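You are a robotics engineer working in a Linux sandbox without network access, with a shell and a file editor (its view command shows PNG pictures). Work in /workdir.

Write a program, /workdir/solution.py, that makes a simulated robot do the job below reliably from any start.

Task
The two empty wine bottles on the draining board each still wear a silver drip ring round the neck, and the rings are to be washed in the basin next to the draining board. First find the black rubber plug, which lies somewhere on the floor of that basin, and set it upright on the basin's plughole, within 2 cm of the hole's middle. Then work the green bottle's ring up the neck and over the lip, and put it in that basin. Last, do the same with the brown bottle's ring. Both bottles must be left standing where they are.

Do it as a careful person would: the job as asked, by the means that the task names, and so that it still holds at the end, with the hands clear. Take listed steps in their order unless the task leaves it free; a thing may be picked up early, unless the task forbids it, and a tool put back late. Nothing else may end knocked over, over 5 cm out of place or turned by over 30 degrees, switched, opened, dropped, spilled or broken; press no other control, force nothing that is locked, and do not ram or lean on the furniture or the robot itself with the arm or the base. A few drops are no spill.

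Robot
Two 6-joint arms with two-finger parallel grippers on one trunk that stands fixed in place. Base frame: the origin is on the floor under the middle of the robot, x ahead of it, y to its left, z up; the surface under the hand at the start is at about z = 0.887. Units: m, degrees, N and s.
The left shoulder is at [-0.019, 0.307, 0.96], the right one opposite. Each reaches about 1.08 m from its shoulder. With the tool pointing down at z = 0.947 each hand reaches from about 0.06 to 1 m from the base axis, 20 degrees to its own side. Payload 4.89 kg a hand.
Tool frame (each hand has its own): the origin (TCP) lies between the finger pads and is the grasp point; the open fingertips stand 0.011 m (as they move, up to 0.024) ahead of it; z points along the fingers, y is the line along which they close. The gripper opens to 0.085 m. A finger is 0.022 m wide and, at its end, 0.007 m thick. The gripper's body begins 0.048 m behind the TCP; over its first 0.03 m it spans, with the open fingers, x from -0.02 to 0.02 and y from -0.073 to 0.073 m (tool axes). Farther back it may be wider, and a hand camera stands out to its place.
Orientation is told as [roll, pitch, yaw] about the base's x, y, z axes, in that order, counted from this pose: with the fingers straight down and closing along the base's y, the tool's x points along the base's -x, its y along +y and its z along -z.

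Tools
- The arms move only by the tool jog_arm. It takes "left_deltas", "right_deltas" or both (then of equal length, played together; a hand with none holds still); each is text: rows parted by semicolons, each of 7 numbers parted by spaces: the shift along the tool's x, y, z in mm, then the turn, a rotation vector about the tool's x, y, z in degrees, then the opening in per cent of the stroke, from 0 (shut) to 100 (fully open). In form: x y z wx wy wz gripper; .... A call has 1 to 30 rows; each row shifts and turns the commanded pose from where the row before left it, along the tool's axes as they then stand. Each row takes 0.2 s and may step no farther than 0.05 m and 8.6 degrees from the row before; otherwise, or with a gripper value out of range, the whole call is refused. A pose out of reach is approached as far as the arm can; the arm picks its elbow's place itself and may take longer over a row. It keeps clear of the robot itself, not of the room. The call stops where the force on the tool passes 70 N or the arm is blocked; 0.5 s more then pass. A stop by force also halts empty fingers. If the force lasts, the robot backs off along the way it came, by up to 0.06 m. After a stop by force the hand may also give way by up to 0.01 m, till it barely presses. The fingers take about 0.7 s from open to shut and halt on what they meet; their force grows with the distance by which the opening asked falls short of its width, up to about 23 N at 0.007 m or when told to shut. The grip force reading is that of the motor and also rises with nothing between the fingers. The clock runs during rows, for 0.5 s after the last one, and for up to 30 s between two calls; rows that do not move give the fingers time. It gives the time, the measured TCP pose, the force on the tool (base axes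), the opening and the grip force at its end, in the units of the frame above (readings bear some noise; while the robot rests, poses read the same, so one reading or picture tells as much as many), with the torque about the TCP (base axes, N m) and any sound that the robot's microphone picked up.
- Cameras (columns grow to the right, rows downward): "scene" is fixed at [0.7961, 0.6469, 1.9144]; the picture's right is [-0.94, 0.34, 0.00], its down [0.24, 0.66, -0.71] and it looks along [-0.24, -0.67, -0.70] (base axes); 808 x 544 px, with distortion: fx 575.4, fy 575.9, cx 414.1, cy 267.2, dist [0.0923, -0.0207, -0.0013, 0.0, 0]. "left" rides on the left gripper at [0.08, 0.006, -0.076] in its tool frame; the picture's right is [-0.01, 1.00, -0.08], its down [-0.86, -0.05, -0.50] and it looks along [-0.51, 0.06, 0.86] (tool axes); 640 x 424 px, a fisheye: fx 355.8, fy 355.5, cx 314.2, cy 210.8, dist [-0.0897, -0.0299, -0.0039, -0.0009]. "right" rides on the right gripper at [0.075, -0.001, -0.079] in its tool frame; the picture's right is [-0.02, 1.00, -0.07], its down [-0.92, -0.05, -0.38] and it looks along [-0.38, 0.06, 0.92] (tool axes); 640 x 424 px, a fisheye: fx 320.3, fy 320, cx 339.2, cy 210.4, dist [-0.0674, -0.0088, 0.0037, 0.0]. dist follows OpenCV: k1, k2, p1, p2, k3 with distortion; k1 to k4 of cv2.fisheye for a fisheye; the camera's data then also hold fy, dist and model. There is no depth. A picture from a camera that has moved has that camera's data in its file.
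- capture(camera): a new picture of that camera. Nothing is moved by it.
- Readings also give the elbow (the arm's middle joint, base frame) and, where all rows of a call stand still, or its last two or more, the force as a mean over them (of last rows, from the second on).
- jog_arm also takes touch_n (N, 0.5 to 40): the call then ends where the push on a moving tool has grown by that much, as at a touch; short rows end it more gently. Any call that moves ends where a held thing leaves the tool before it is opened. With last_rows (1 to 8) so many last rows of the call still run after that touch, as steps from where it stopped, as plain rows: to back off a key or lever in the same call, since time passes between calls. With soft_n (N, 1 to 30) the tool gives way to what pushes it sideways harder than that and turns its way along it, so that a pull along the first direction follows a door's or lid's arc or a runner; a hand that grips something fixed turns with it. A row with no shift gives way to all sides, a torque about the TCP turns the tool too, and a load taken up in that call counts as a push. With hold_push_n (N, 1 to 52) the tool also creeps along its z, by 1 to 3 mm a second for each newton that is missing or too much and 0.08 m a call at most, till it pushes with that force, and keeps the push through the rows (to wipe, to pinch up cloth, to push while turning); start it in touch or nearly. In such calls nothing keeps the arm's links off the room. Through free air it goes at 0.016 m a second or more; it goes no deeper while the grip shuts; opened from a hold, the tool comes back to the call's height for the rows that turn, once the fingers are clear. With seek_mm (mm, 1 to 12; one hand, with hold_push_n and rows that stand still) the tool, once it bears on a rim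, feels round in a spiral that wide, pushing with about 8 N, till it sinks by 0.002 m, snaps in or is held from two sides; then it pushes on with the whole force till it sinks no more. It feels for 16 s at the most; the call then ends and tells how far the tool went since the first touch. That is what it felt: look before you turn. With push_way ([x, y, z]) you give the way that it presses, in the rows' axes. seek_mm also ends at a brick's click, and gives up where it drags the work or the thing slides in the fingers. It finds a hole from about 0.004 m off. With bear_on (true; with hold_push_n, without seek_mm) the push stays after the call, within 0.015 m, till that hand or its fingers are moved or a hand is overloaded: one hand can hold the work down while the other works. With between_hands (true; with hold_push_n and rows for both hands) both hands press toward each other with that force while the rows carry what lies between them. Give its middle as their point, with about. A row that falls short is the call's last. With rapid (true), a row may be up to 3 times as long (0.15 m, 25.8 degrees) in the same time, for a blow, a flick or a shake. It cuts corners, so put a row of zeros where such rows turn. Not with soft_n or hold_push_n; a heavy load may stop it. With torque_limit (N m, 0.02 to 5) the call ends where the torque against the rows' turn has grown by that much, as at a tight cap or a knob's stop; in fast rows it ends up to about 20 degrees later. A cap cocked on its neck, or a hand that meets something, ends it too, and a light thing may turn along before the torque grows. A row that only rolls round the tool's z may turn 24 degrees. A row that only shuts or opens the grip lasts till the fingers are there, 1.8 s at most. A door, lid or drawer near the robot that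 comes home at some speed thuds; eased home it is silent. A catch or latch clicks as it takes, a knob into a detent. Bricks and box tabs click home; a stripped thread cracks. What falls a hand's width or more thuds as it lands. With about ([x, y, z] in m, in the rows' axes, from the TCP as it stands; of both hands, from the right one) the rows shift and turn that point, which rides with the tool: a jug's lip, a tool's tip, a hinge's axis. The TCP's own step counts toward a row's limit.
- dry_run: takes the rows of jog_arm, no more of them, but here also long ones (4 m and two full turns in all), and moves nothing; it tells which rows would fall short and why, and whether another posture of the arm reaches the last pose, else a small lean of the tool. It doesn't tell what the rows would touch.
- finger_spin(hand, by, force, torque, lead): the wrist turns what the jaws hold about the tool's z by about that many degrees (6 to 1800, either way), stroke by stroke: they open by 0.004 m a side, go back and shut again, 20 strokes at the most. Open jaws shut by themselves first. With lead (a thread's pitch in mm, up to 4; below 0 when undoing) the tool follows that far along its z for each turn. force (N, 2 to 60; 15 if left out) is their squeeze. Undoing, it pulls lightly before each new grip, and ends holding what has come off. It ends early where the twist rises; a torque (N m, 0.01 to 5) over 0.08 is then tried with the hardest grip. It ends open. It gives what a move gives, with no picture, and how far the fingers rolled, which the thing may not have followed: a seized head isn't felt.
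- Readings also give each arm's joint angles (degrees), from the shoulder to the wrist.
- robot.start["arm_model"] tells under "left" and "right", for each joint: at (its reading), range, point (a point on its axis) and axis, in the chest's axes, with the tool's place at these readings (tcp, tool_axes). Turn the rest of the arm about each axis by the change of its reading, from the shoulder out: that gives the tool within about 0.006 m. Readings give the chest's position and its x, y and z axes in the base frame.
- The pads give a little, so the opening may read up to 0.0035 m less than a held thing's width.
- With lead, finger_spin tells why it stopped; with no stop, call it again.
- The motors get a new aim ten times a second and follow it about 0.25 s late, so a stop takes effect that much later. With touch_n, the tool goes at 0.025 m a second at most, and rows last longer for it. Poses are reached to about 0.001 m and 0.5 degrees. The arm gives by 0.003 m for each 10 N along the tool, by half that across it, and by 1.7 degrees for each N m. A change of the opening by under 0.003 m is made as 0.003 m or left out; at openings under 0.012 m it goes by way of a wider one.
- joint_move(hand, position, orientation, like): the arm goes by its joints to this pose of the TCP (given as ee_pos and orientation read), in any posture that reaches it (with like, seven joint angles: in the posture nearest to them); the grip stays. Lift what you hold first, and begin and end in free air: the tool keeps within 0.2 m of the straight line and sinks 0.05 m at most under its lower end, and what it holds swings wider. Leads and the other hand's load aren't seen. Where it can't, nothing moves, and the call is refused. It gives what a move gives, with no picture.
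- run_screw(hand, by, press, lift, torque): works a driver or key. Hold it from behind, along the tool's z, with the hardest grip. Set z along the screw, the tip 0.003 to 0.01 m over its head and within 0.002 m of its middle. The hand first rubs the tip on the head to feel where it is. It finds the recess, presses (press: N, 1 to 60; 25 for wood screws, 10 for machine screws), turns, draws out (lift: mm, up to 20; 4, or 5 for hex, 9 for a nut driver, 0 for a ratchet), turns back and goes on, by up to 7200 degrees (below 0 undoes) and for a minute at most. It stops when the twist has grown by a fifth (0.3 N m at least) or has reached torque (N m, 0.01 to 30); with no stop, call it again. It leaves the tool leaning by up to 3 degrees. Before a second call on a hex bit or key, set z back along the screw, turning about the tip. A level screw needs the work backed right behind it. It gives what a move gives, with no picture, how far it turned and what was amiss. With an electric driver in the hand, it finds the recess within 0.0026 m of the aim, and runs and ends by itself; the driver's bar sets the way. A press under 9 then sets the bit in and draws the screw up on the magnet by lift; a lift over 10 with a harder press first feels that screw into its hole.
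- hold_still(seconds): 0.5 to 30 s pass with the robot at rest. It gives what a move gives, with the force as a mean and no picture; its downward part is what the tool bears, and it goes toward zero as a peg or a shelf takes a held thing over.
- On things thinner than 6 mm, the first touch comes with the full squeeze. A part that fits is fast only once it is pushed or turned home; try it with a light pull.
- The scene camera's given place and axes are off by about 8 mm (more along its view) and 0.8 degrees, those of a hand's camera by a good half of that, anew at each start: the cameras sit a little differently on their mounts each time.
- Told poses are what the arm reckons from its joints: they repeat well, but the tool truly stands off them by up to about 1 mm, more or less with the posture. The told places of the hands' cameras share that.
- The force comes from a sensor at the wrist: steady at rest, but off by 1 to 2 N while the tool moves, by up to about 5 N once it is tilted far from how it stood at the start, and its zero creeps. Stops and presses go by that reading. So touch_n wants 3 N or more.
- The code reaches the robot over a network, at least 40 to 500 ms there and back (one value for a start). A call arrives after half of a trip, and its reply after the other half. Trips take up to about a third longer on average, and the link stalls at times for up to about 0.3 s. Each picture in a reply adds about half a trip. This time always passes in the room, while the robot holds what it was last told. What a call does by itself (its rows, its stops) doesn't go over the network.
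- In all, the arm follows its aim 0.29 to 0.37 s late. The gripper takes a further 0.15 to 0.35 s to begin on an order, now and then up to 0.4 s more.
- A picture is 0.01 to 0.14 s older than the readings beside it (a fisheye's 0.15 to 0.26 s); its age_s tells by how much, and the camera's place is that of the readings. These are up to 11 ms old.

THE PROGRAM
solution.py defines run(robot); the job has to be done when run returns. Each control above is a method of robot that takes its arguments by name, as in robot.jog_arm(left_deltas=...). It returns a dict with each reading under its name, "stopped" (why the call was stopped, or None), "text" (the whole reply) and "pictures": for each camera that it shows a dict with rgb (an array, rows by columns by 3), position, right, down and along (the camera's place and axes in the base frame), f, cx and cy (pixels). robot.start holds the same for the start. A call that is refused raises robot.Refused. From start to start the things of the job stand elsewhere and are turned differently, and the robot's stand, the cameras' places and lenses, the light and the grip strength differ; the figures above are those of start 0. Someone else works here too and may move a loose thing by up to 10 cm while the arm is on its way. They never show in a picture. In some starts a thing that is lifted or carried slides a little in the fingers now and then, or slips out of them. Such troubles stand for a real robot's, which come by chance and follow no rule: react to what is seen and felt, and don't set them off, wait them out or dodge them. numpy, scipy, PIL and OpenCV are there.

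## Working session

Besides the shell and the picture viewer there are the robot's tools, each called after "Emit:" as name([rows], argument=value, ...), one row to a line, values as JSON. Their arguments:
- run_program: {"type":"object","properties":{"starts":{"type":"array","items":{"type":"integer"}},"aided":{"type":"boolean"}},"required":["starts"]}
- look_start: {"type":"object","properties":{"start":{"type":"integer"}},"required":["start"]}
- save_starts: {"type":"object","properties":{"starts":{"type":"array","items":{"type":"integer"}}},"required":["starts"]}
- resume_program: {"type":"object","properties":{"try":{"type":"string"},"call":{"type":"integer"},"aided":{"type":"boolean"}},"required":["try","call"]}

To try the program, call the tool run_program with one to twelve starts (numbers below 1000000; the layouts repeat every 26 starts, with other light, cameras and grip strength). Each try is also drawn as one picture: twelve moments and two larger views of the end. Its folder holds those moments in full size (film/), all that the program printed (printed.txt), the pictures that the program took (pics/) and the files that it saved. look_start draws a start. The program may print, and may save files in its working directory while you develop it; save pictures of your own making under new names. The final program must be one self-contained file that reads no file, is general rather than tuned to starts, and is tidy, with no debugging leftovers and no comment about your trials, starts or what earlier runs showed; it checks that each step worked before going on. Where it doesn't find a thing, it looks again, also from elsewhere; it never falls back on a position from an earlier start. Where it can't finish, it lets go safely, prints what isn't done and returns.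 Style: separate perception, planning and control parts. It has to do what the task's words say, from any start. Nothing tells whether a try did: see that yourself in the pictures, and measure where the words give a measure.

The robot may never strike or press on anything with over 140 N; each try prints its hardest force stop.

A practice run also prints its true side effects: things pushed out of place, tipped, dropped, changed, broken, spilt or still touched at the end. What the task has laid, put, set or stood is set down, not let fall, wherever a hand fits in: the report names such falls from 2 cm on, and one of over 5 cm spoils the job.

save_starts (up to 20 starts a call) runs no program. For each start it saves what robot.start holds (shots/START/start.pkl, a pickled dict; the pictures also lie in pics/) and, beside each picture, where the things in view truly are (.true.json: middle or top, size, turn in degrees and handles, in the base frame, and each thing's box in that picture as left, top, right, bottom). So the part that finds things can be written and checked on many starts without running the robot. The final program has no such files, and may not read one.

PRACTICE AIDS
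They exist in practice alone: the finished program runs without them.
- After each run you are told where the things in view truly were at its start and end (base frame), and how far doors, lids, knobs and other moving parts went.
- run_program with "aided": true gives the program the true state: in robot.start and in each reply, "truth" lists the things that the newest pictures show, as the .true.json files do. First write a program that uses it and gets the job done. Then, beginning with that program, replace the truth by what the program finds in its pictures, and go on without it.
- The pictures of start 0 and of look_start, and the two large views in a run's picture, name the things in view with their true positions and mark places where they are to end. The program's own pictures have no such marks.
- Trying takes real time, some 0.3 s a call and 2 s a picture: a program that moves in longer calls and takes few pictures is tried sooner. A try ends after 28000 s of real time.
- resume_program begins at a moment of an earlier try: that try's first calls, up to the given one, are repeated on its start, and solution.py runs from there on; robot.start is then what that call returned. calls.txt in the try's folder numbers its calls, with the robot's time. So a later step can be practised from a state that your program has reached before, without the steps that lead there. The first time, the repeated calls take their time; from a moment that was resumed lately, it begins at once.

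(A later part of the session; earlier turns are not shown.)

View /workdir/pics/m_scene_0.png

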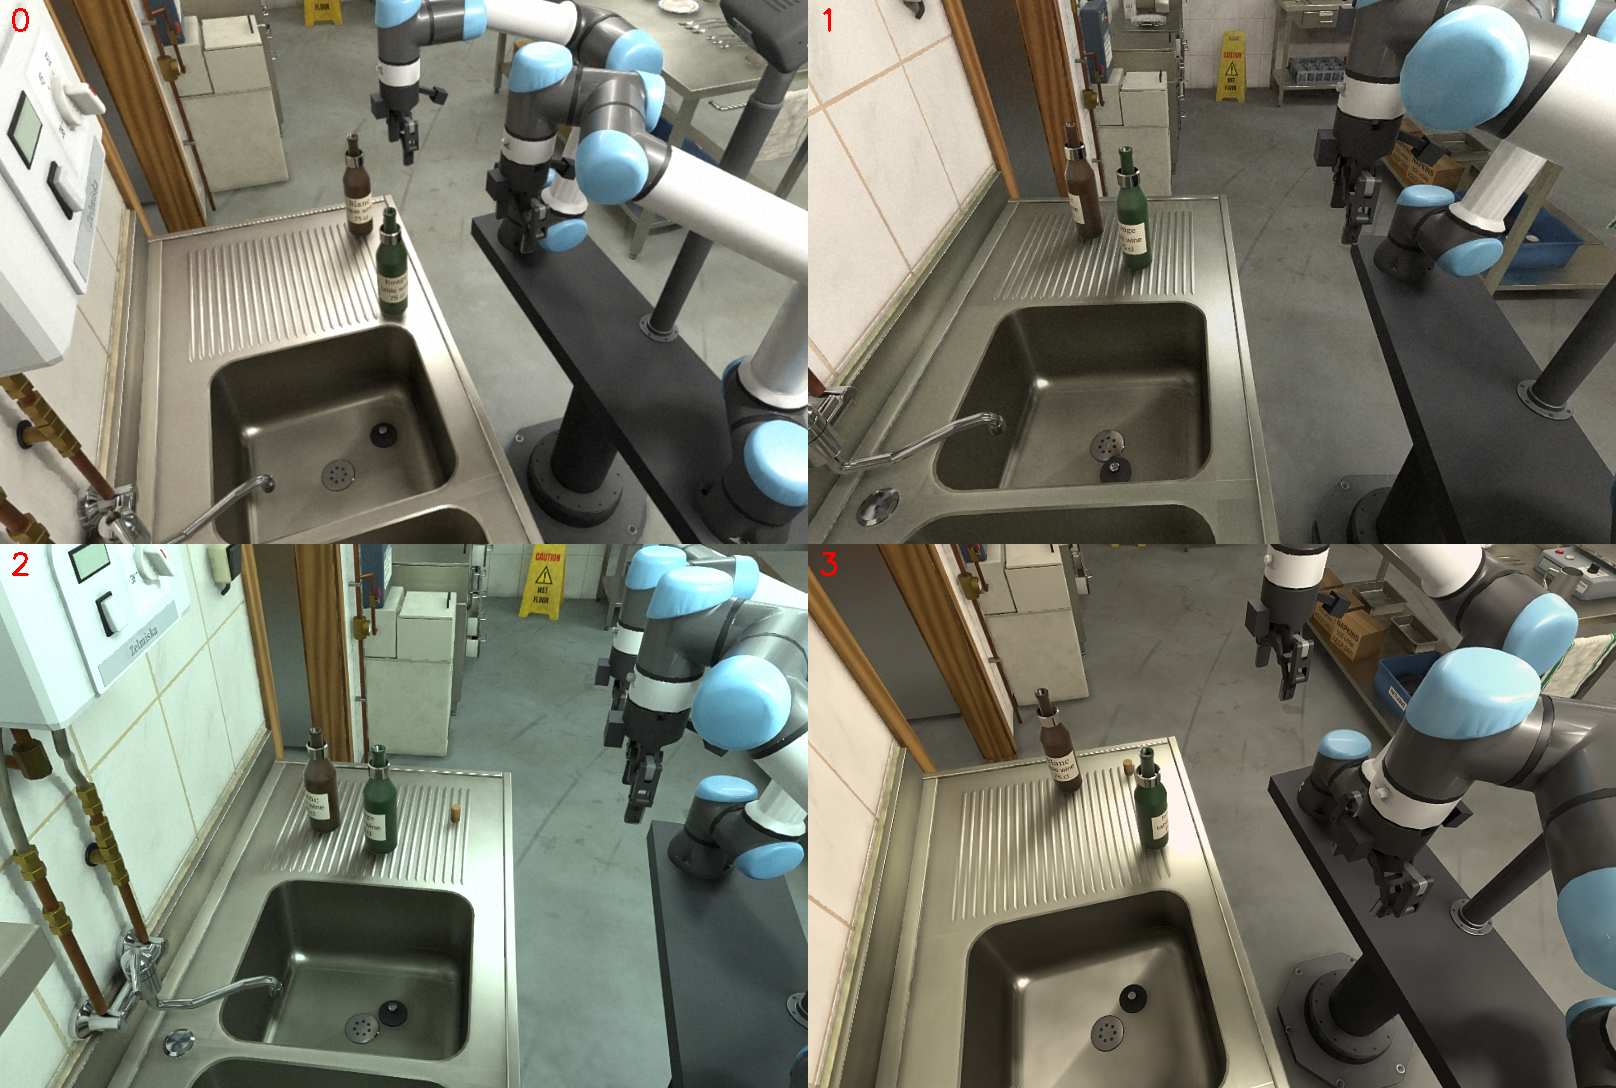

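View /workdir/pics/m_scene_4.png

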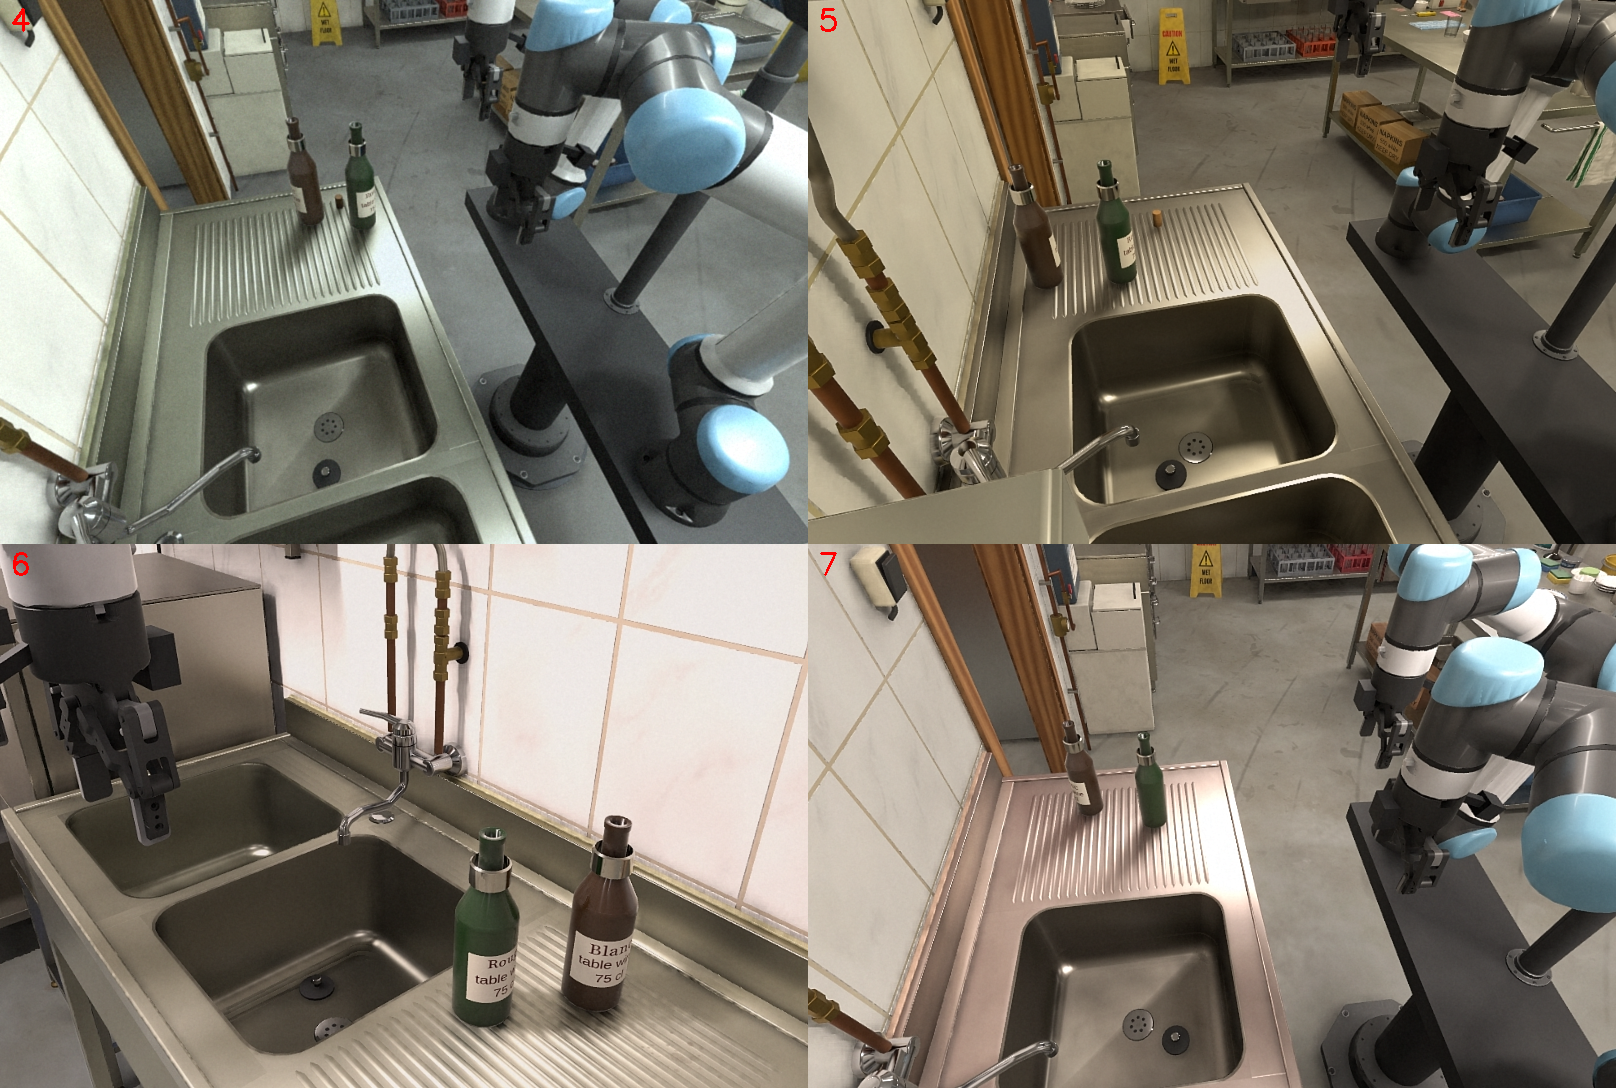

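View /workdir/pics/m_scene_8.png

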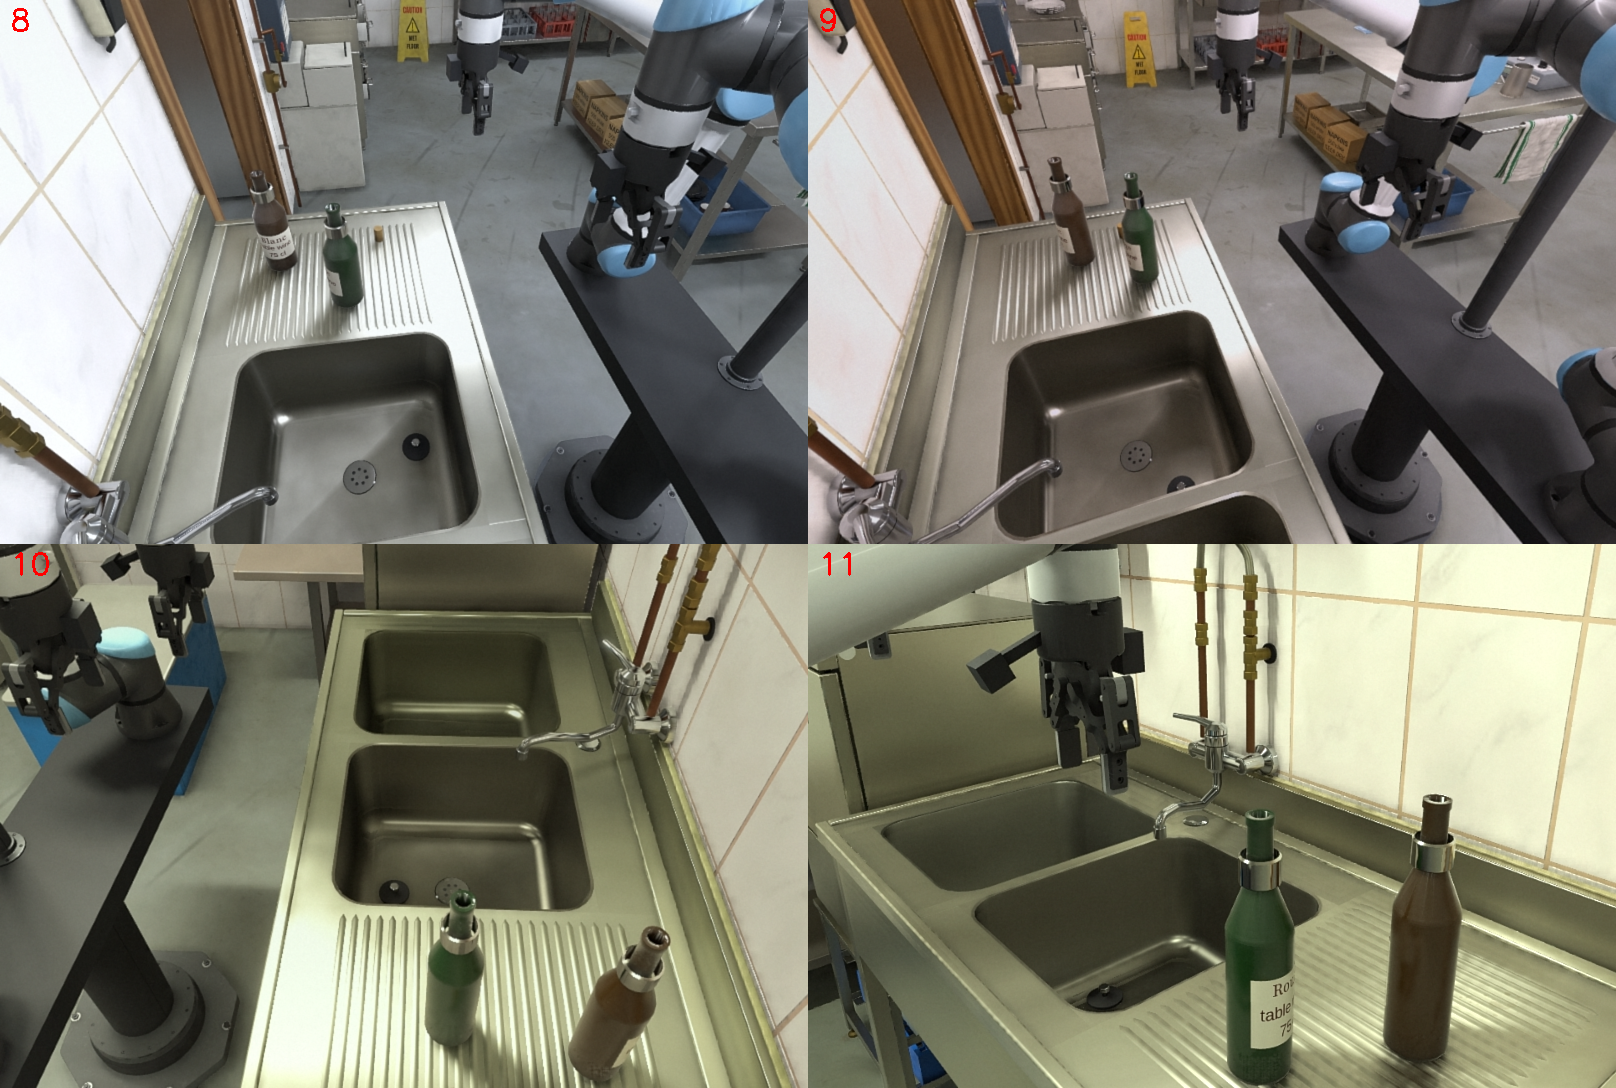

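View /workdir/pics/m_scene_12.png

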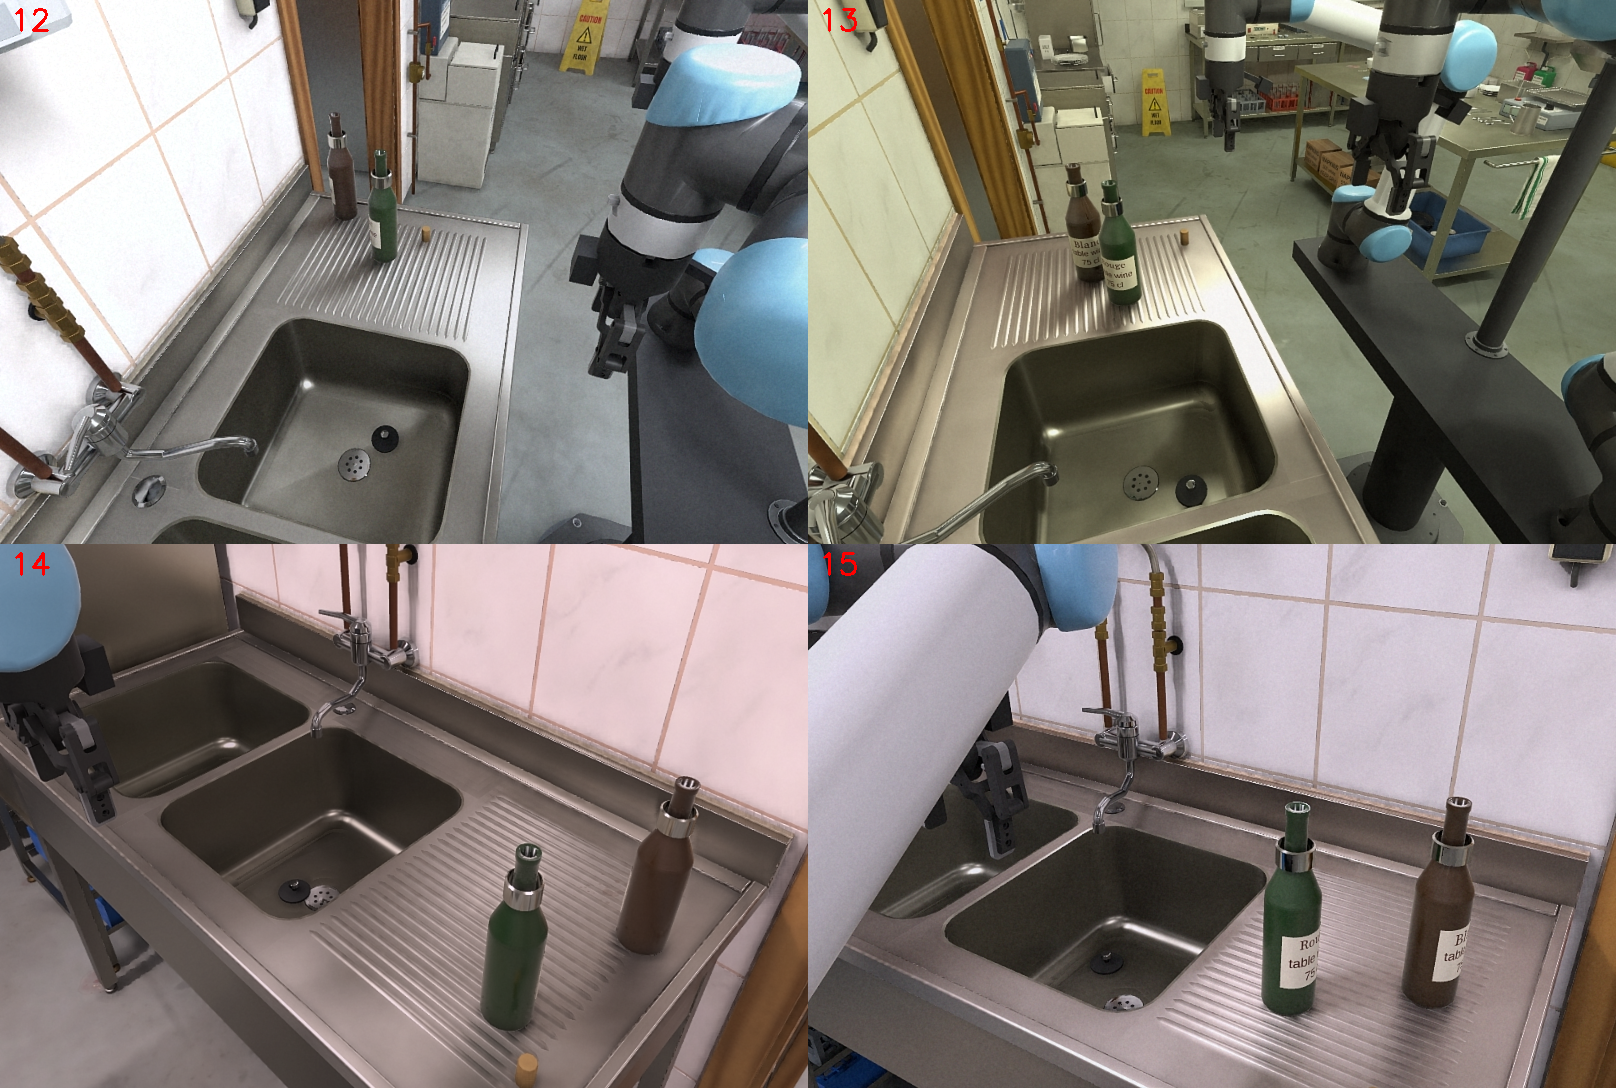

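View /workdir/pics/m_right_4.png

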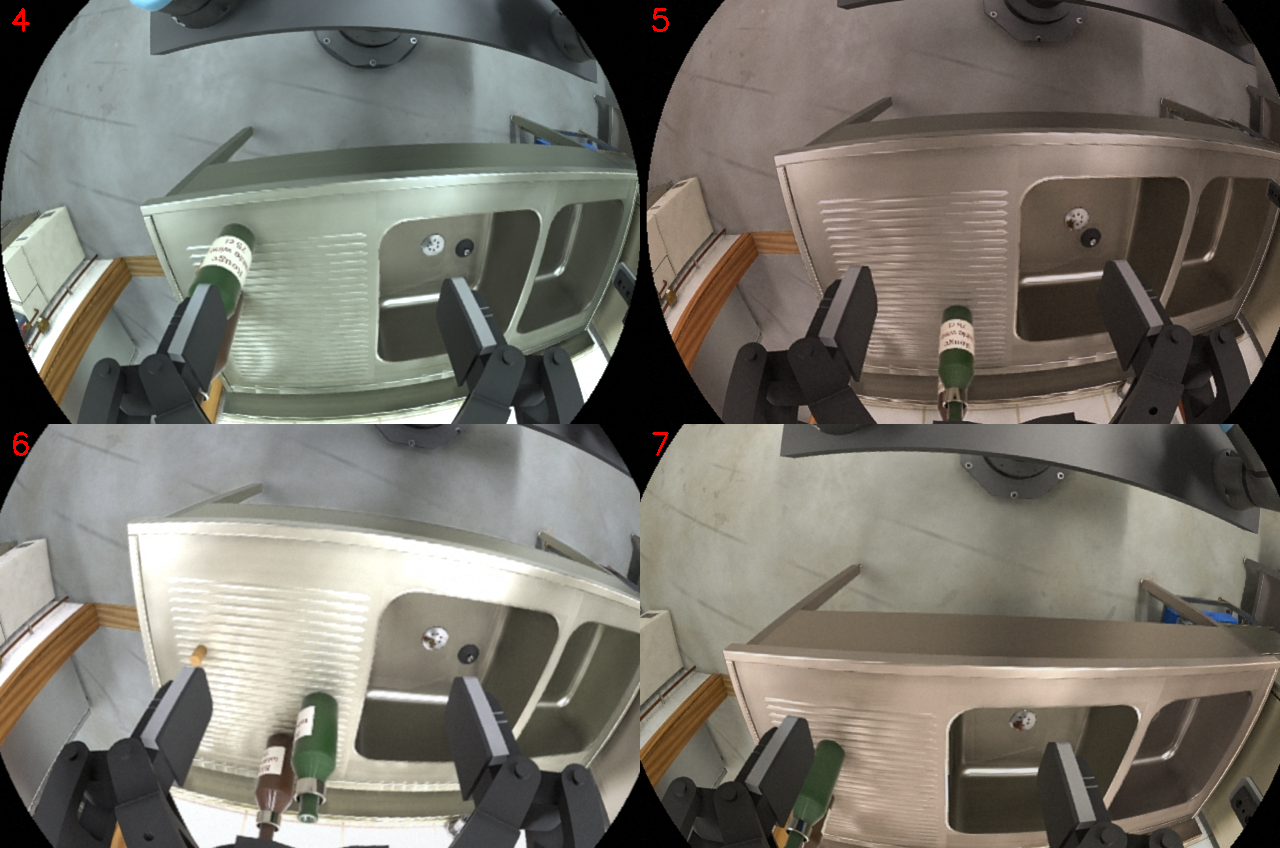

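```bash
cd /workdir; python3 - <<'E'
import pickle,cv2,numpy as np
def L(i,c): return pickle.load(open(f'/workdir/shots/{i}/start.pkl','rb'))['pictures'][c]['rgb'][:,:,::-1]
a=L(11,'scene'); b=L(6,'scene'); c=L(15,'scene')
def z(im,x,y,w,h,k): return cv2.resize(im[y-h//2:y+h//2,x-w//2:x+w//2],None,fx=k,fy=k,interpolation=cv2.INTER_CUBIC)
top=np.hstack([z(a,452,320,80,130,4),z(a,627,305,80,130,4),z(b,490,335,80,130,4),z(b,614,320,80,130,4)])
bot=np.hstack([z(a,297,452,64,48,5),z(b,317,445,64,48,5),z(c,298,420,64,48,5),z(c,316,455,64,48,5)])
cv2.imwrite('pics/zoom.png',np.vstack([top,bot]))
for i in range(16):
    s=pickle.load(open(f'/workdir/shots/{i}/start.pkl','rb'))
    R=np.diag([-1,1,-1.])
    for h in ('left','right'):
        p=s['pictures'][h]
        print(i,h,np.round(R@(p['position']-s[h+'_ee_pos']),3),np.round(R@p['along'],2),p['f'],p['cx'],p['cy'],p['model'],p['dist'],p['rgb'].shape)
E
```

```text
0 left [ 0.079  0.005 -0.076] [-0.5   0.06  0.86] 355.8 314.2 210.8 fisheye [-0.0897 -0.0299 -0.0039 -0.0009] (424, 640, 3)
0 right [ 0.075 -0.001 -0.079] [-0.38  0.06  0.92] 320.3 339.2 210.4 fisheye [-0.0674 -0.0088  0.0037  0.    ] (424, 640, 3)
1 left [ 0.073 -0.001 -0.076] [-0.51  0.03  0.86] 326.3 320.4 207.6 fisheye [-0.0881 -0.0027  0.0003  0.    ] (424, 640, 3)
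1 right [ 0.075  0.003 -0.077] [-0.5   0.03  0.87] 318.6 325.7 218.4 fisheye [-0.078  -0.0002 -0.0005 -0.0004] (424, 640, 3)
2 left [ 0.08  -0.007 -0.077] [-0.45 -0.01  0.89] 344.2 312.0 205.8 fisheye [-0.0885 -0.0043 -0.003  -0.0006] (424, 640, 3)
2 right [ 0.083 -0.003 -0.077] [-0.41  0.02  0.91] 339.7 308.8 215.8 fisheye [-0.0706 -0.0113  0.0001 -0.0001] (424, 640, 3)
3 left [ 0.076  0.003 -0.077] [-0.36  0.    0.93] 325.4 306.6 199.3 fisheye [-0.0703 -0.0152 -0.0014  0.0006] (424, 640, 3)
3 right [ 0.075 -0.002 -0.078] [-0.45  0.01  0.89] 339.6 300.8 209.1 fisheye [-0.0662  0.001  -0.0003 -0.0002] (424, 640, 3)
4 left [ 0.083 -0.005 -0.078] [-0.49  0.05  0.87] 331.8 318.0 207.7 fisheye [-0.0966 -0.0074 -0.0024  0.0005] (424, 640, 3)
4 right [ 0.082 -0.003 -0.077] [-0.46 -0.03  0.89] 315.6 320.3 221.9 fisheye [-0.0624 -0.0105  0.0003 -0.0002] (424, 640, 3)
5 left [ 0.081  0.004 -0.08 ] [-0.38  0.02  0.93] 343.1 327.9 217.4 fisheye [-0.0965 -0.0164  0.0004 -0.0003] (424, 640, 3)
5 right [ 0.077 -0.005 -0.077] [-0.45  0.01  0.89] 332.5 333.2 211.5 fisheye [-0.0669 -0.0275  0.0019  0.0004] (424, 640, 3)
6 left [ 0.082  0.001 -0.077] [-0.43  0.01  0.9 ] 343.0 314.3 215.9 fisheye [-0.0926 -0.0231 -0.0007 -0.0002] (424, 640, 3)
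6 right [ 0.075  0.006 -0.077] [-0.5  -0.06  0.86] 337.9 323.5 208.3 fisheye [-0.0513 -0.0175  0.0001  0.0013] (424, 640, 3)
7 left [ 0.081 -0.    -0.078] [-0.36 -0.    0.93] 330.8 309.1 204.8 fisheye [-0.0797 -0.0101 -0.002  -0.0001] (424, 640, 3)
7 right [ 0.082  0.003 -0.077] [-0.39  0.03  0.92] 332.0 320.4 206.1 fisheye [-0.0601  0.0046 -0.0016  0.0001] (424, 640, 3)
8 left [ 0.076 -0.004 -0.075] [-0.5  -0.06  0.86] 342.6 336.0 206.7 fisheye [-0.0999  0.0002 -0.0022 -0.0003] (424, 640, 3)
8 right [ 0.084 -0.006 -0.079] [-0.4   0.06  0.91] 321.8 319.0 207.0 fisheye [-0.0496 -0.003  -0.001  -0.0001] (424, 640, 3)
9 left [ 0.082 -0.006 -0.079] [-0.37  0.01  0.93] 347.5 300.8 213.9 fisheye [-0.1104 -0.0133 -0.     -0.0007] (424, 640, 3)
9 right [ 0.077  0.001 -0.078] [-0.4   0.05  0.92] 314.5 327.0 215.4 fisheye [-0.0624 -0.0078 -0.0004 -0.0001] (424, 640, 3)
10 left [ 0.078 -0.005 -0.08 ] [-0.43 -0.02  0.9 ] 320.5 313.6 215.1 fisheye [-0.0656  0.0087 -0.0024 -0.0005] (424, 640, 3)
10 right [ 0.075  0.002 -0.077] [-0.49 -0.03  0.87] 341.9 321.8 207.7 fisheye [-0.0732 -0.0166 -0.0036 -0.    ] (424, 640, 3)
11 left [ 0.076 -0.005 -0.076] [-0.41  0.01  0.91] 346.1 303.9 219.6 fisheye [-0.0932 -0.007  -0.0037  0.0003] (424, 640, 3)
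11 right [ 0.084 -0.005 -0.079] [-0.41 -0.03  0.91] 343.0 331.6 210.4 fisheye [-0.0696 -0.0046 -0.0008 -0.0001] (424, 640, 3)
12 left [ 0.078  0.003 -0.076] [-0.45  0.02  0.89] 334.3 321.4 208.9 fisheye [-0.0694 -0.0098 -0.0019 -0.0005] (424, 640, 3)
12 right [ 0.075  0.003 -0.078] [-0.41 -0.06  0.91] 332.9 325.0 214.2 fisheye [-0.0936  0.009  -0.0019 -0.0003] (424, 640, 3)
13 left [ 0.079 -0.002 -0.076] [-0.45 -0.05  0.89] 330.4 308.0 208.9 fisheye [-0.111   0.0039 -0.0021  0.0008] (424, 640, 3)
13 right [ 0.081 -0.003 -0.08 ] [-0.45 -0.05  0.89] 328.0 324.3 210.2 fisheye [-0.0926 -0.0071 -0.0009  0.0001] (424, 640, 3)
14 left [ 0.076 -0.001 -0.081] [-0.4  -0.06  0.91] 355.4 323.4 223.7 fisheye [-0.0837 -0.0183 -0.0037 -0.0007] (424, 640, 3)
14 right [ 0.078  0.006 -0.078] [-0.45 -0.01  0.89] 312.4 308.7 209.6 fisheye [-0.0534 -0.      0.0013  0.0001] (424, 640, 3)
15 left [ 0.083  0.001 -0.08 ] [-0.4   0.01  0.92] 339.7 320.3 216.7 fisheye [-0.0889 -0.013  -0.001   0.0001] (424, 640, 3)
15 right [ 0.082 -0.002 -0.077] [-0.51 -0.    0.86] 323.8 309.3 221.6 fisheye [-0.0778  0.0117 -0.0039  0.0001] (424, 640, 3)
```

View /workdir/pics/zoom.png

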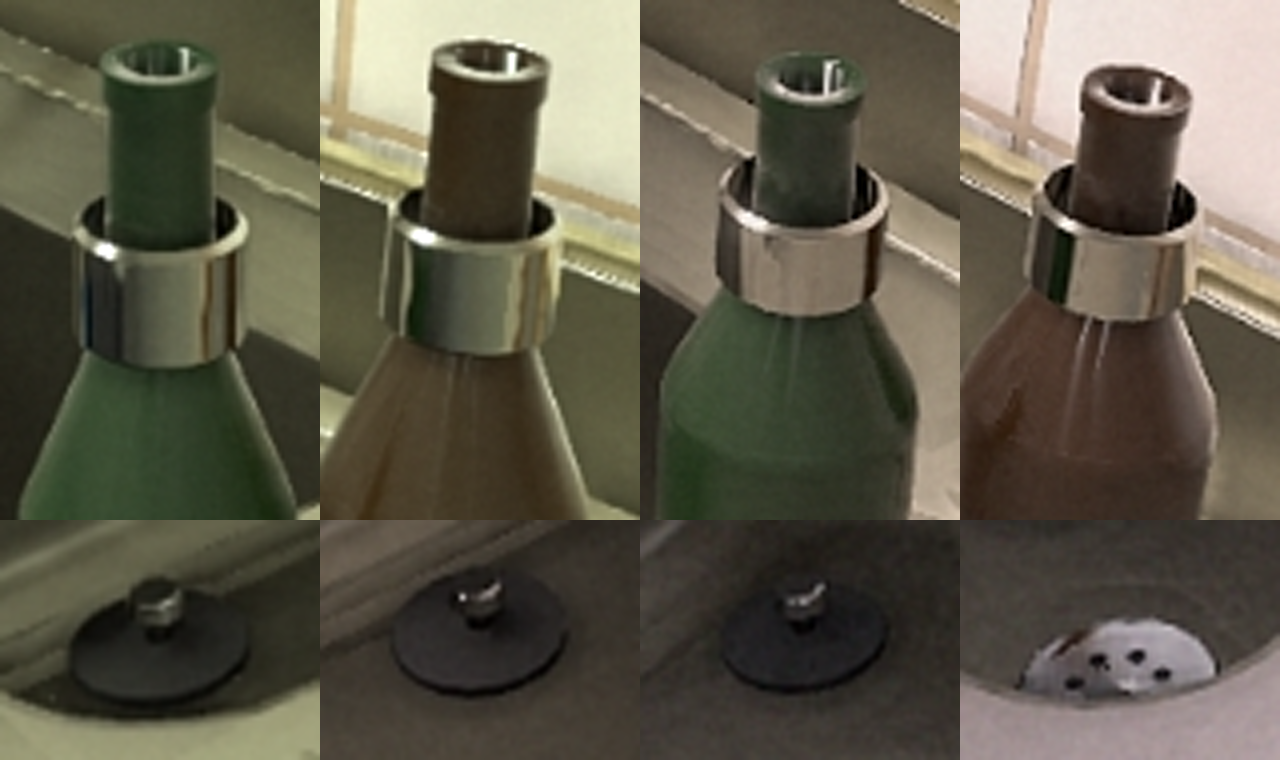

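```bash
cd /workdir; cat > dev/common.py <<'E'
import pickle,json,glob,os
import numpy as np, cv2
def load(i): return pickle.load(open(f'/workdir/shots/{i}/start.pkl','rb'))
def truth(i):
    seen={}
    for c in ('scene','left','right'):
        for t in json.load(open(f'/workdir/shots/{i}/pics/000_{c}.true.json'))['things']:
            seen[(t['name'],tuple(t.get('centre',t.get('top'))))]=t
    return list(seen.values())
def sinkpose(T):
    t=[t for t in T if t['name']=='right sink bowl'][0]
    return np.array([t['centre'][0],t['centre'][1],t['foot_top_z'][1]]),np.radians(t['yaw']+90)
def Rz(a): return np.array([[np.cos(a),-np.sin(a),0],[np.sin(a),np.cos(a),0],[0,0,1]])
def camR(p):
    R=np.array([p['right'],p['down'],p['along']],float).T
    u,_,v=np.linalg.svd(R); return u@v
def proj(p,X):
    c=(np.asarray(X)-p['position'])@camR(p)
    d=p['dist']
    if p['model']=='fisheye':
        r=np.hypot(c[...,0],c[...,1])+1e-12; th=np.arctan2(r,c[...,2]); t2=th*th
        s=th*(1+t2*(d[0]+t2*(d[1]+t2*(d[2]+t2*d[3]))))/r
        x,y=c[...,0]*s,c[...,1]*s
    else:
        a,b=c[...,0]/c[...,2],c[...,1]/c[...,2]; r2=a*a+b*b
        k=1+r2*(d[0]+r2*(d[1]+r2*d[4]))
        x=a*k+2*d[2]*a*b+d[3]*(r2+2*a*a); y=b*k+d[2]*(r2+2*b*b)+2*d[3]*a*b
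    return np.stack([p['f']*x+p['cx'],p['fy']*y+p['cy']],-1)
def ray(p,uv):
    K=np.array([[p['f'],0,p['cx']],[0,p['fy'],p['cy']],[0,0,1]])
    uv=np.asarray(uv,float).reshape(-1,1,2)
    n=(cv2.fisheye.undistortPoints(uv,K,np.array(p['dist'],float)) if p['model']=='fisheye' else cv2.undistortPoints(uv,K,np.array(p['dist'],float))).reshape(-1,2)
    d=np.c_[n,np.ones(len(n))]@camR(p).T
    return d/np.linalg.norm(d,axis=1,keepdims=True)
def tri(Os,Ds):
    A=np.zeros((3,3));b=np.zeros(3)
    for o,d in zip(Os,Ds):
        M=np.eye(3)-np.outer(d,d);A+=M;b+=M@o
    x=np.linalg.solve(A,b)
    return x,[np.linalg.norm(np.cross(x-o,d)) for o,d in zip(Os,Ds)]
E
cat > dev/top.py <<'E'
from common import *
ims=[]
for i,c in ((0,'scene'),(10,'scene'),(0,'left'),(5,'right')):
    s=load(i);o,a=sinkpose(truth(i));p=s['pictures'][c]
    v,u=np.meshgrid(np.arange(0.8,-0.8,-0.002),np.arange(0.5,-0.4,-0.002))
    X=np.stack([u,v,0*u],-1)@Rz(a).T+o
    uv=proj(p,X).astype(np.float32)
    im=cv2.remap(p['rgb'][:,:,::-1].copy(),uv[...,0],uv[...,1],cv2.INTER_LINEAR)
    for k in range(0,800,50): 
        for j in range(0,450,50): cv2.circle(im,(k,j),1,(0,0,255),-1)
    cv2.circle(im,(400,250),3,(0,255,255),-1)
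    ims.append(im)
cv2.imwrite('../pics/top.png',np.vstack([np.hstack(ims[:2]),np.hstack(ims[2:])]))
def T(name,obs):
    Os=[];Ds=[]
    for i,uv in obs:
        s=load(i);o,a=sinkpose(truth(i));p=s['pictures']['scene']
        Os.append(Rz(-a)@(p['position']-o));Ds.append(Rz(-a)@ray(p,uv)[0])
    x,r=tri(Os,Ds);print(name,x.round(3),np.round(r,3))
T('spout tip',[(0,(271,490)),(1,(192,431)),(6,(343,299)),(11,(352,293)),(14,(316,191)),(15,(290,288)),(10,(523,214)),(12,(252,453))])
T('spout bend',[(6,(346,278)),(11,(354,274)),(14,(319,166)),(15,(293,262)),(10,(526,199)),(0,(262,480)),(1,(182,417)),(12,(243,441))])
T('spout root',[(6,(403,245)),(11,(407,248)),(14,(360,143)),(15,(320,233)),(1,(40,468)),(2,(163,460))])
T('lever tip',[(6,(361,167)),(11,(366,171)),(14,(320,66)),(15,(275,165)),(10,(604,97))])
T('tap top',[(6,(404,178)),(11,(408,182)),(14,(361,77)),(15,(320,169))])
T('wall rose',[(6,(460,108)),(11,(460,110)),(14,(410,10)),(15,(366,102)),(10,(709,85)),(0,(22,435)),(2,(92,310)),(5,(66,337))])
T('splash top right corner',[(14,(808,293)),(15,(780,312)),(0,(133,210)),(1,(192,170)),(2,(271,188)),(3,(84,193)),(8,(202,195))])
T('boiler bottom front right corner',[(0,(88,292)),(2,(190,88))])
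T('boiler knob',[(0,(90,100)),(2,(163,25))])
T('boiler switch',[(0,(62,190)),(2,(110,70))])
T('socket',[(7,(68,35)),(2,(228,22)),(8,(97,15)),(9,(22,25))])
E
cd dev; python3 top.py
```

```text
spout tip [0.127 0.121 0.04 ] [0.01  0.003 0.008 0.008 0.022 0.007 0.015 0.008]
spout bend [0.134 0.12  0.083] [0.006 0.006 0.032 0.003 0.018 0.01  0.006 0.009]
spout root [0.305 0.181 0.066] [0.009 0.01  0.015 0.006 0.007 0.029]
lever tip [0.259 0.236 0.225] [0.009 0.003 0.022 0.015 0.011]
tap top [0.339 0.202 0.197] [0.01  0.003 0.014 0.012]
wall rose [0.375 0.105 0.336] [0.014 0.007 0.025 0.011 0.012 0.008 0.021 0.004]
splash top right corner [ 0.365 -0.685  0.106] [0.028 0.016 0.015 0.007 0.055 0.042 0.005]
boiler bottom front right corner [0.083 0.327 0.774] [0.048 0.048]
boiler knob [0.154 0.086 0.756] [0.005 0.005]
boiler switch [0.168 0.197 0.744] [0.001 0.001]
socket [ 0.331 -0.503  0.582] [0.021 0.031 0.023 0.024]
```

View /workdir/pics/top.png

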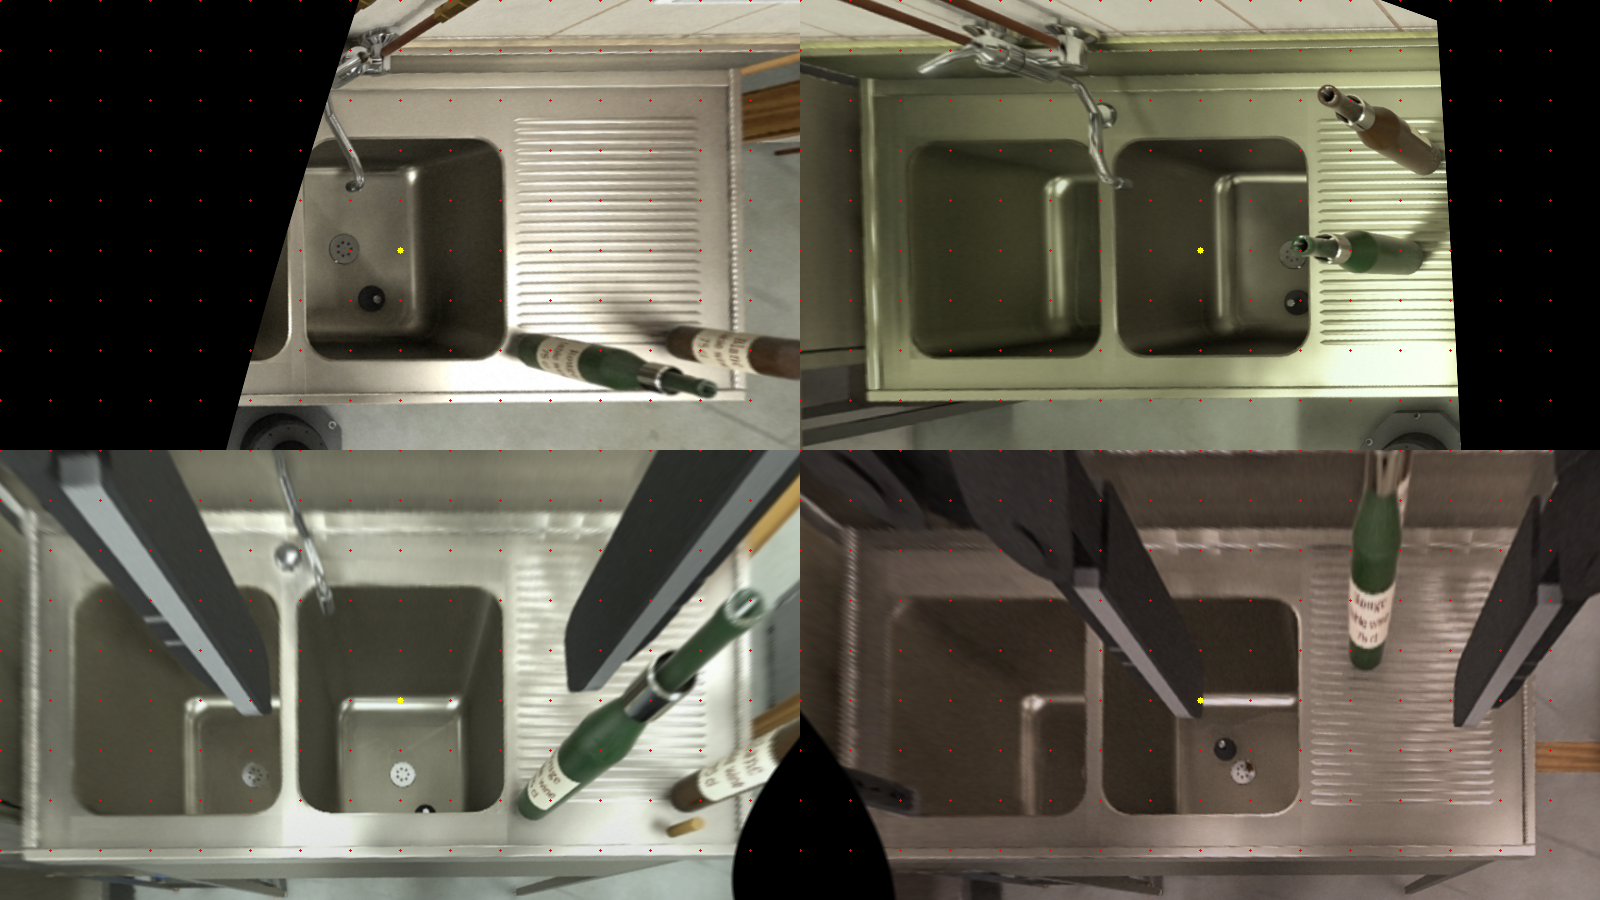

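```bash
cd /workdir; cat > solution.py <<'E'
import numpy as np, pickle, time
from scipy.spatial.transform import Rotation as Rot
R0=np.diag([-1.,1,-1])
def ori(r,p,y): return Rot.from_euler('xyz',[r,p,y],degrees=True).as_matrix()@R0
def run(robot):
    st={'s':robot.start}
    log=[]
    def pose(h): return np.array(st['s'][h+'_ee_pos']),ori(*st['s'][h+'_orientation'])
    def rows(h,p1,R1,g=100):
        p0,Ra=pose(h)
        w=Rot.from_matrix(Ra.T@R1).as_rotvec()
        n=int(max(np.linalg.norm(p1-p0)/0.045,np.degrees(np.linalg.norm(w))/8))+1
        out=[]
        for k in range(n):
            Rk=Ra@Rot.from_rotvec(w*k/n).as_matrix()
            out.append(' '.join('%.3f'%v for v in [*(Rk.T@(p1-p0)/n*1000),*np.degrees(w/n),g]))
        return ';'.join(out)
    def go(h,p,o,g=100):
        t=time.time()
        r=robot.jog_arm(**{h+'_deltas':rows(h,np.array(p),ori(*o),g)})
        st['s']=r
        print('go',h,np.round(p,4),o,'->',r[h+'_ee_pos'],r[h+'_orientation'],r[h+'_joint angles'],r[h+'_force'],r['stopped'],list(r.get('pictures',{})),r['t'],time.time()-t)
        log.append(r)
        return r
    def cap(c):
        t=time.time()
        r=robot.capture(camera=c); log.append(r)
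        print('cap',list(r),time.time()-t)
        return r
    print(robot.start.get('truth'))
    print([a for a in dir(robot) if not a.startswith('_')])
    r=go('left',[0.66,0.02,1.15],[0,20,0]); print(r['text']); print(list(r))
    r=cap('left'); print(r['text'])
    go('left',[0.70,0.0,0.95],[0,20,-35]); cap('left'); cap('scene')
    go('left',[0.70,0.0,0.80],[0,20,-35],30); cap('left'); cap('scene'); cap('right')
    r=robot.hold_still(seconds=1); print(r['text'])
    r=robot.dry_run(left_deltas='0 0 -100 0 0 0 100; -900 0 0 0 0 0 100'); print(r)
    pickle.dump(log,open('log.pkl','wb'))
E
```

```text
(no output)
```

Emit:
run_program(starts=[0], aided=true)

```text
start 0: the program ran to its end; ended at 10 s after 11 calls; force stops 0; side effects: none; picture: runs/002_start0/film.png
truly, at the start (base frame, m): sink plug middle [0.62, -0.041, 0.661], turned 50.0 degrees; right sink bowl plughole top [0.747, 0.015, 0.647], turned -94.0 degrees; napkin ring middle [0.525, -0.224, 1.115], turned 180.0 degrees; right sink bowl middle [0.747, 0.015, 0.761], turned -94.0 degrees; napkin ring middle [0.517, -0.522, 1.115], turned 172.0 degrees; empty wine bottle middle [0.525, -0.224, 1.031], turned 180.0 degrees; empty wine bottle middle [0.517, -0.522, 1.031], turned 172.0 degrees; wine cork middle [0.45, -0.49, 0.908], turned -60.0 degrees
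truly, at the end (base frame, m): sink plug middle [0.62, -0.041, 0.661], turned 50.0 degrees; right sink bowl plughole top [0.747, 0.015, 0.647], turned -94.0 degrees; napkin ring middle [0.525, -0.224, 1.115], turned 180.0 degrees; right sink bowl middle [0.747, 0.015, 0.761], turned -94.0 degrees; napkin ring middle [0.517, -0.522, 1.115], turned 172.0 degrees; empty wine bottle middle [0.525, -0.224, 1.031], turned 180.0 degrees; empty wine bottle middle [0.517, -0.522, 1.031], turned 172.0 degrees; mixer spout middle [0.964, 0.157, 0.954], turned to 19.0 degrees (shut -45.0, open 45.0); wine cork middle [0.45, -0.49, 0.908], turned -60.0 degrees
truly, parts that move: mixer spout turns from -45 (shut) to 45 (open) degrees: 19 at the start, 19 to 19 on the way, 19 at the end; mixer lever turns from 0 (shut) to 28 (open) degrees: -0 at the start, -0 to -0 on the way, -0 at the end; mixer head turns from -60 (shut) to 60 (open) degrees: -60 at the start, -60 to -60 on the way, -60 at the end
ictures'] 1.1584231853485107
t: 9.6
left_ee_pos: [0.699, -0.0012, 0.8002]
left_orientation: [-0.1, 20.0, -35.1]
left_force: [0.9, 0.7, -1.3]
left_mean force: [0.88, 0.53, -1.36]
left_moment: [-0.06, 0.17, 0.03]
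left_width: 0.0252
left_grip_force: 0.0
left_joint angles: [24.4, 59.9, 0.0, 46.7, 86.9, 93.5, -10.0]
left_elbow: [0.3919, 0.2619, 1.1729]
right_ee_pos: [0.4689, -0.3066, 1.2619]
right_orientation: [0.0, 0.0, 0.0]
right_force: [0.0, 0.1, 0.1]
right_mean force: [-0.13, 0.04, 0.04]
right_moment: [0.0, -0.02, 0.01]
right_width: 0.0852
right_grip_force: 0.0
right_joint angles: [-2.9, -9.4, 0.0, 80.8, 71.5, 90.0, -3.0]
right_elbow: [-0.0091, -0.409, 1.3791]
chest position: [-0.0001, 0.0001, 0.9599]
chest axes: [[1.0, 0.0, 0.0], [0.0, 1.0, 0.0], [0.0, 0.0, 1.0]]
{'stopped': None, 'text': 'left hand would fall short: row 2 (row 2: joint 3 at its end (1 is at the shoulder); short by 0.881 m and 0.0 degrees; no clear posture reaches the last pose from here)', 'left hand would fall short': 'row 2 (row 2: joint 3 at its end (1 is at the shoulder); short by 0.881 m and 0.0 degrees; no clear posture reaches the last pose from here)', 'truth': [{'name': 'sink plug', 'centre': [0.62, -0.041, 0.661], 'size': [0.066, 0.066, 0.029], 'yaw': 50.0, 'tilt': 0, 'foot_top_z': [0.647, 0.676]}, {'name': 'right sink bowl plughole', 'top': [0.747, 0.015, 0.647], 'size': [0.024, 0.024], 'yaw': -94.0}, {'name': 'napkin ring', 'centre': [0.525, -0.224, 1.115], 'size': [0.046, 0.04, 0.03], 'yaw': 180.0, 'tilt': 0, 'foot_top_z': [1.101, 1.13]}, {'name': 'right sink bowl', 'centre': [0.747, 0.015, 0.761], 'size': [0.42, 0.464, 0.252], 'yaw': -94.0, 'tilt': 0, 'foot_top_z': [0.635, 0.887]}, {'name': 'napkin ring', 'centre': [0.517, -0.522, 1.115], 'size': [0.046, 0.04, 0.03], 'yaw': 172.0, 'tilt': 0, 'foot_top_z': [1.101, 1.13]}, {'name': 'empty wine bottle', 'centre': [0.525, -0.224, 1.031], 'size': [0.07, 0.07, 0.289], 'yaw': 180.0, 'tilt': 0, 'foot_top_z': [0.887, 1.175]}, {'name': 'empty wine bottle',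 'centre': [0.517, -0.522, 1.031], 'size': [0.07, 0.07, 0.289], 'yaw': 172.0, 'tilt': 0, 'foot_top_z': [0.887, 1.175]}, {'name': 'mixer spout', 'centre': [0.964, 0.157, 0.954], 'handles': [[0.915, 0.144, 0.966]], 'moves': 'turns', 'axis': [0.0, 0.0, 1.0], 'pivot': [1.069, 0.186, 0.988], 'now': 19.0, 'shut_open': [-45.0, 45.0]}, {'name': 'wine cork', 'centre': [0.45, -0.49, 0.908], 'size': [0.024, 0.024, 0.042], 'yaw': -60.0, 'tilt': 0, 'foot_top_z': [0.887, 0.929]}], 'pictures': {}}
```

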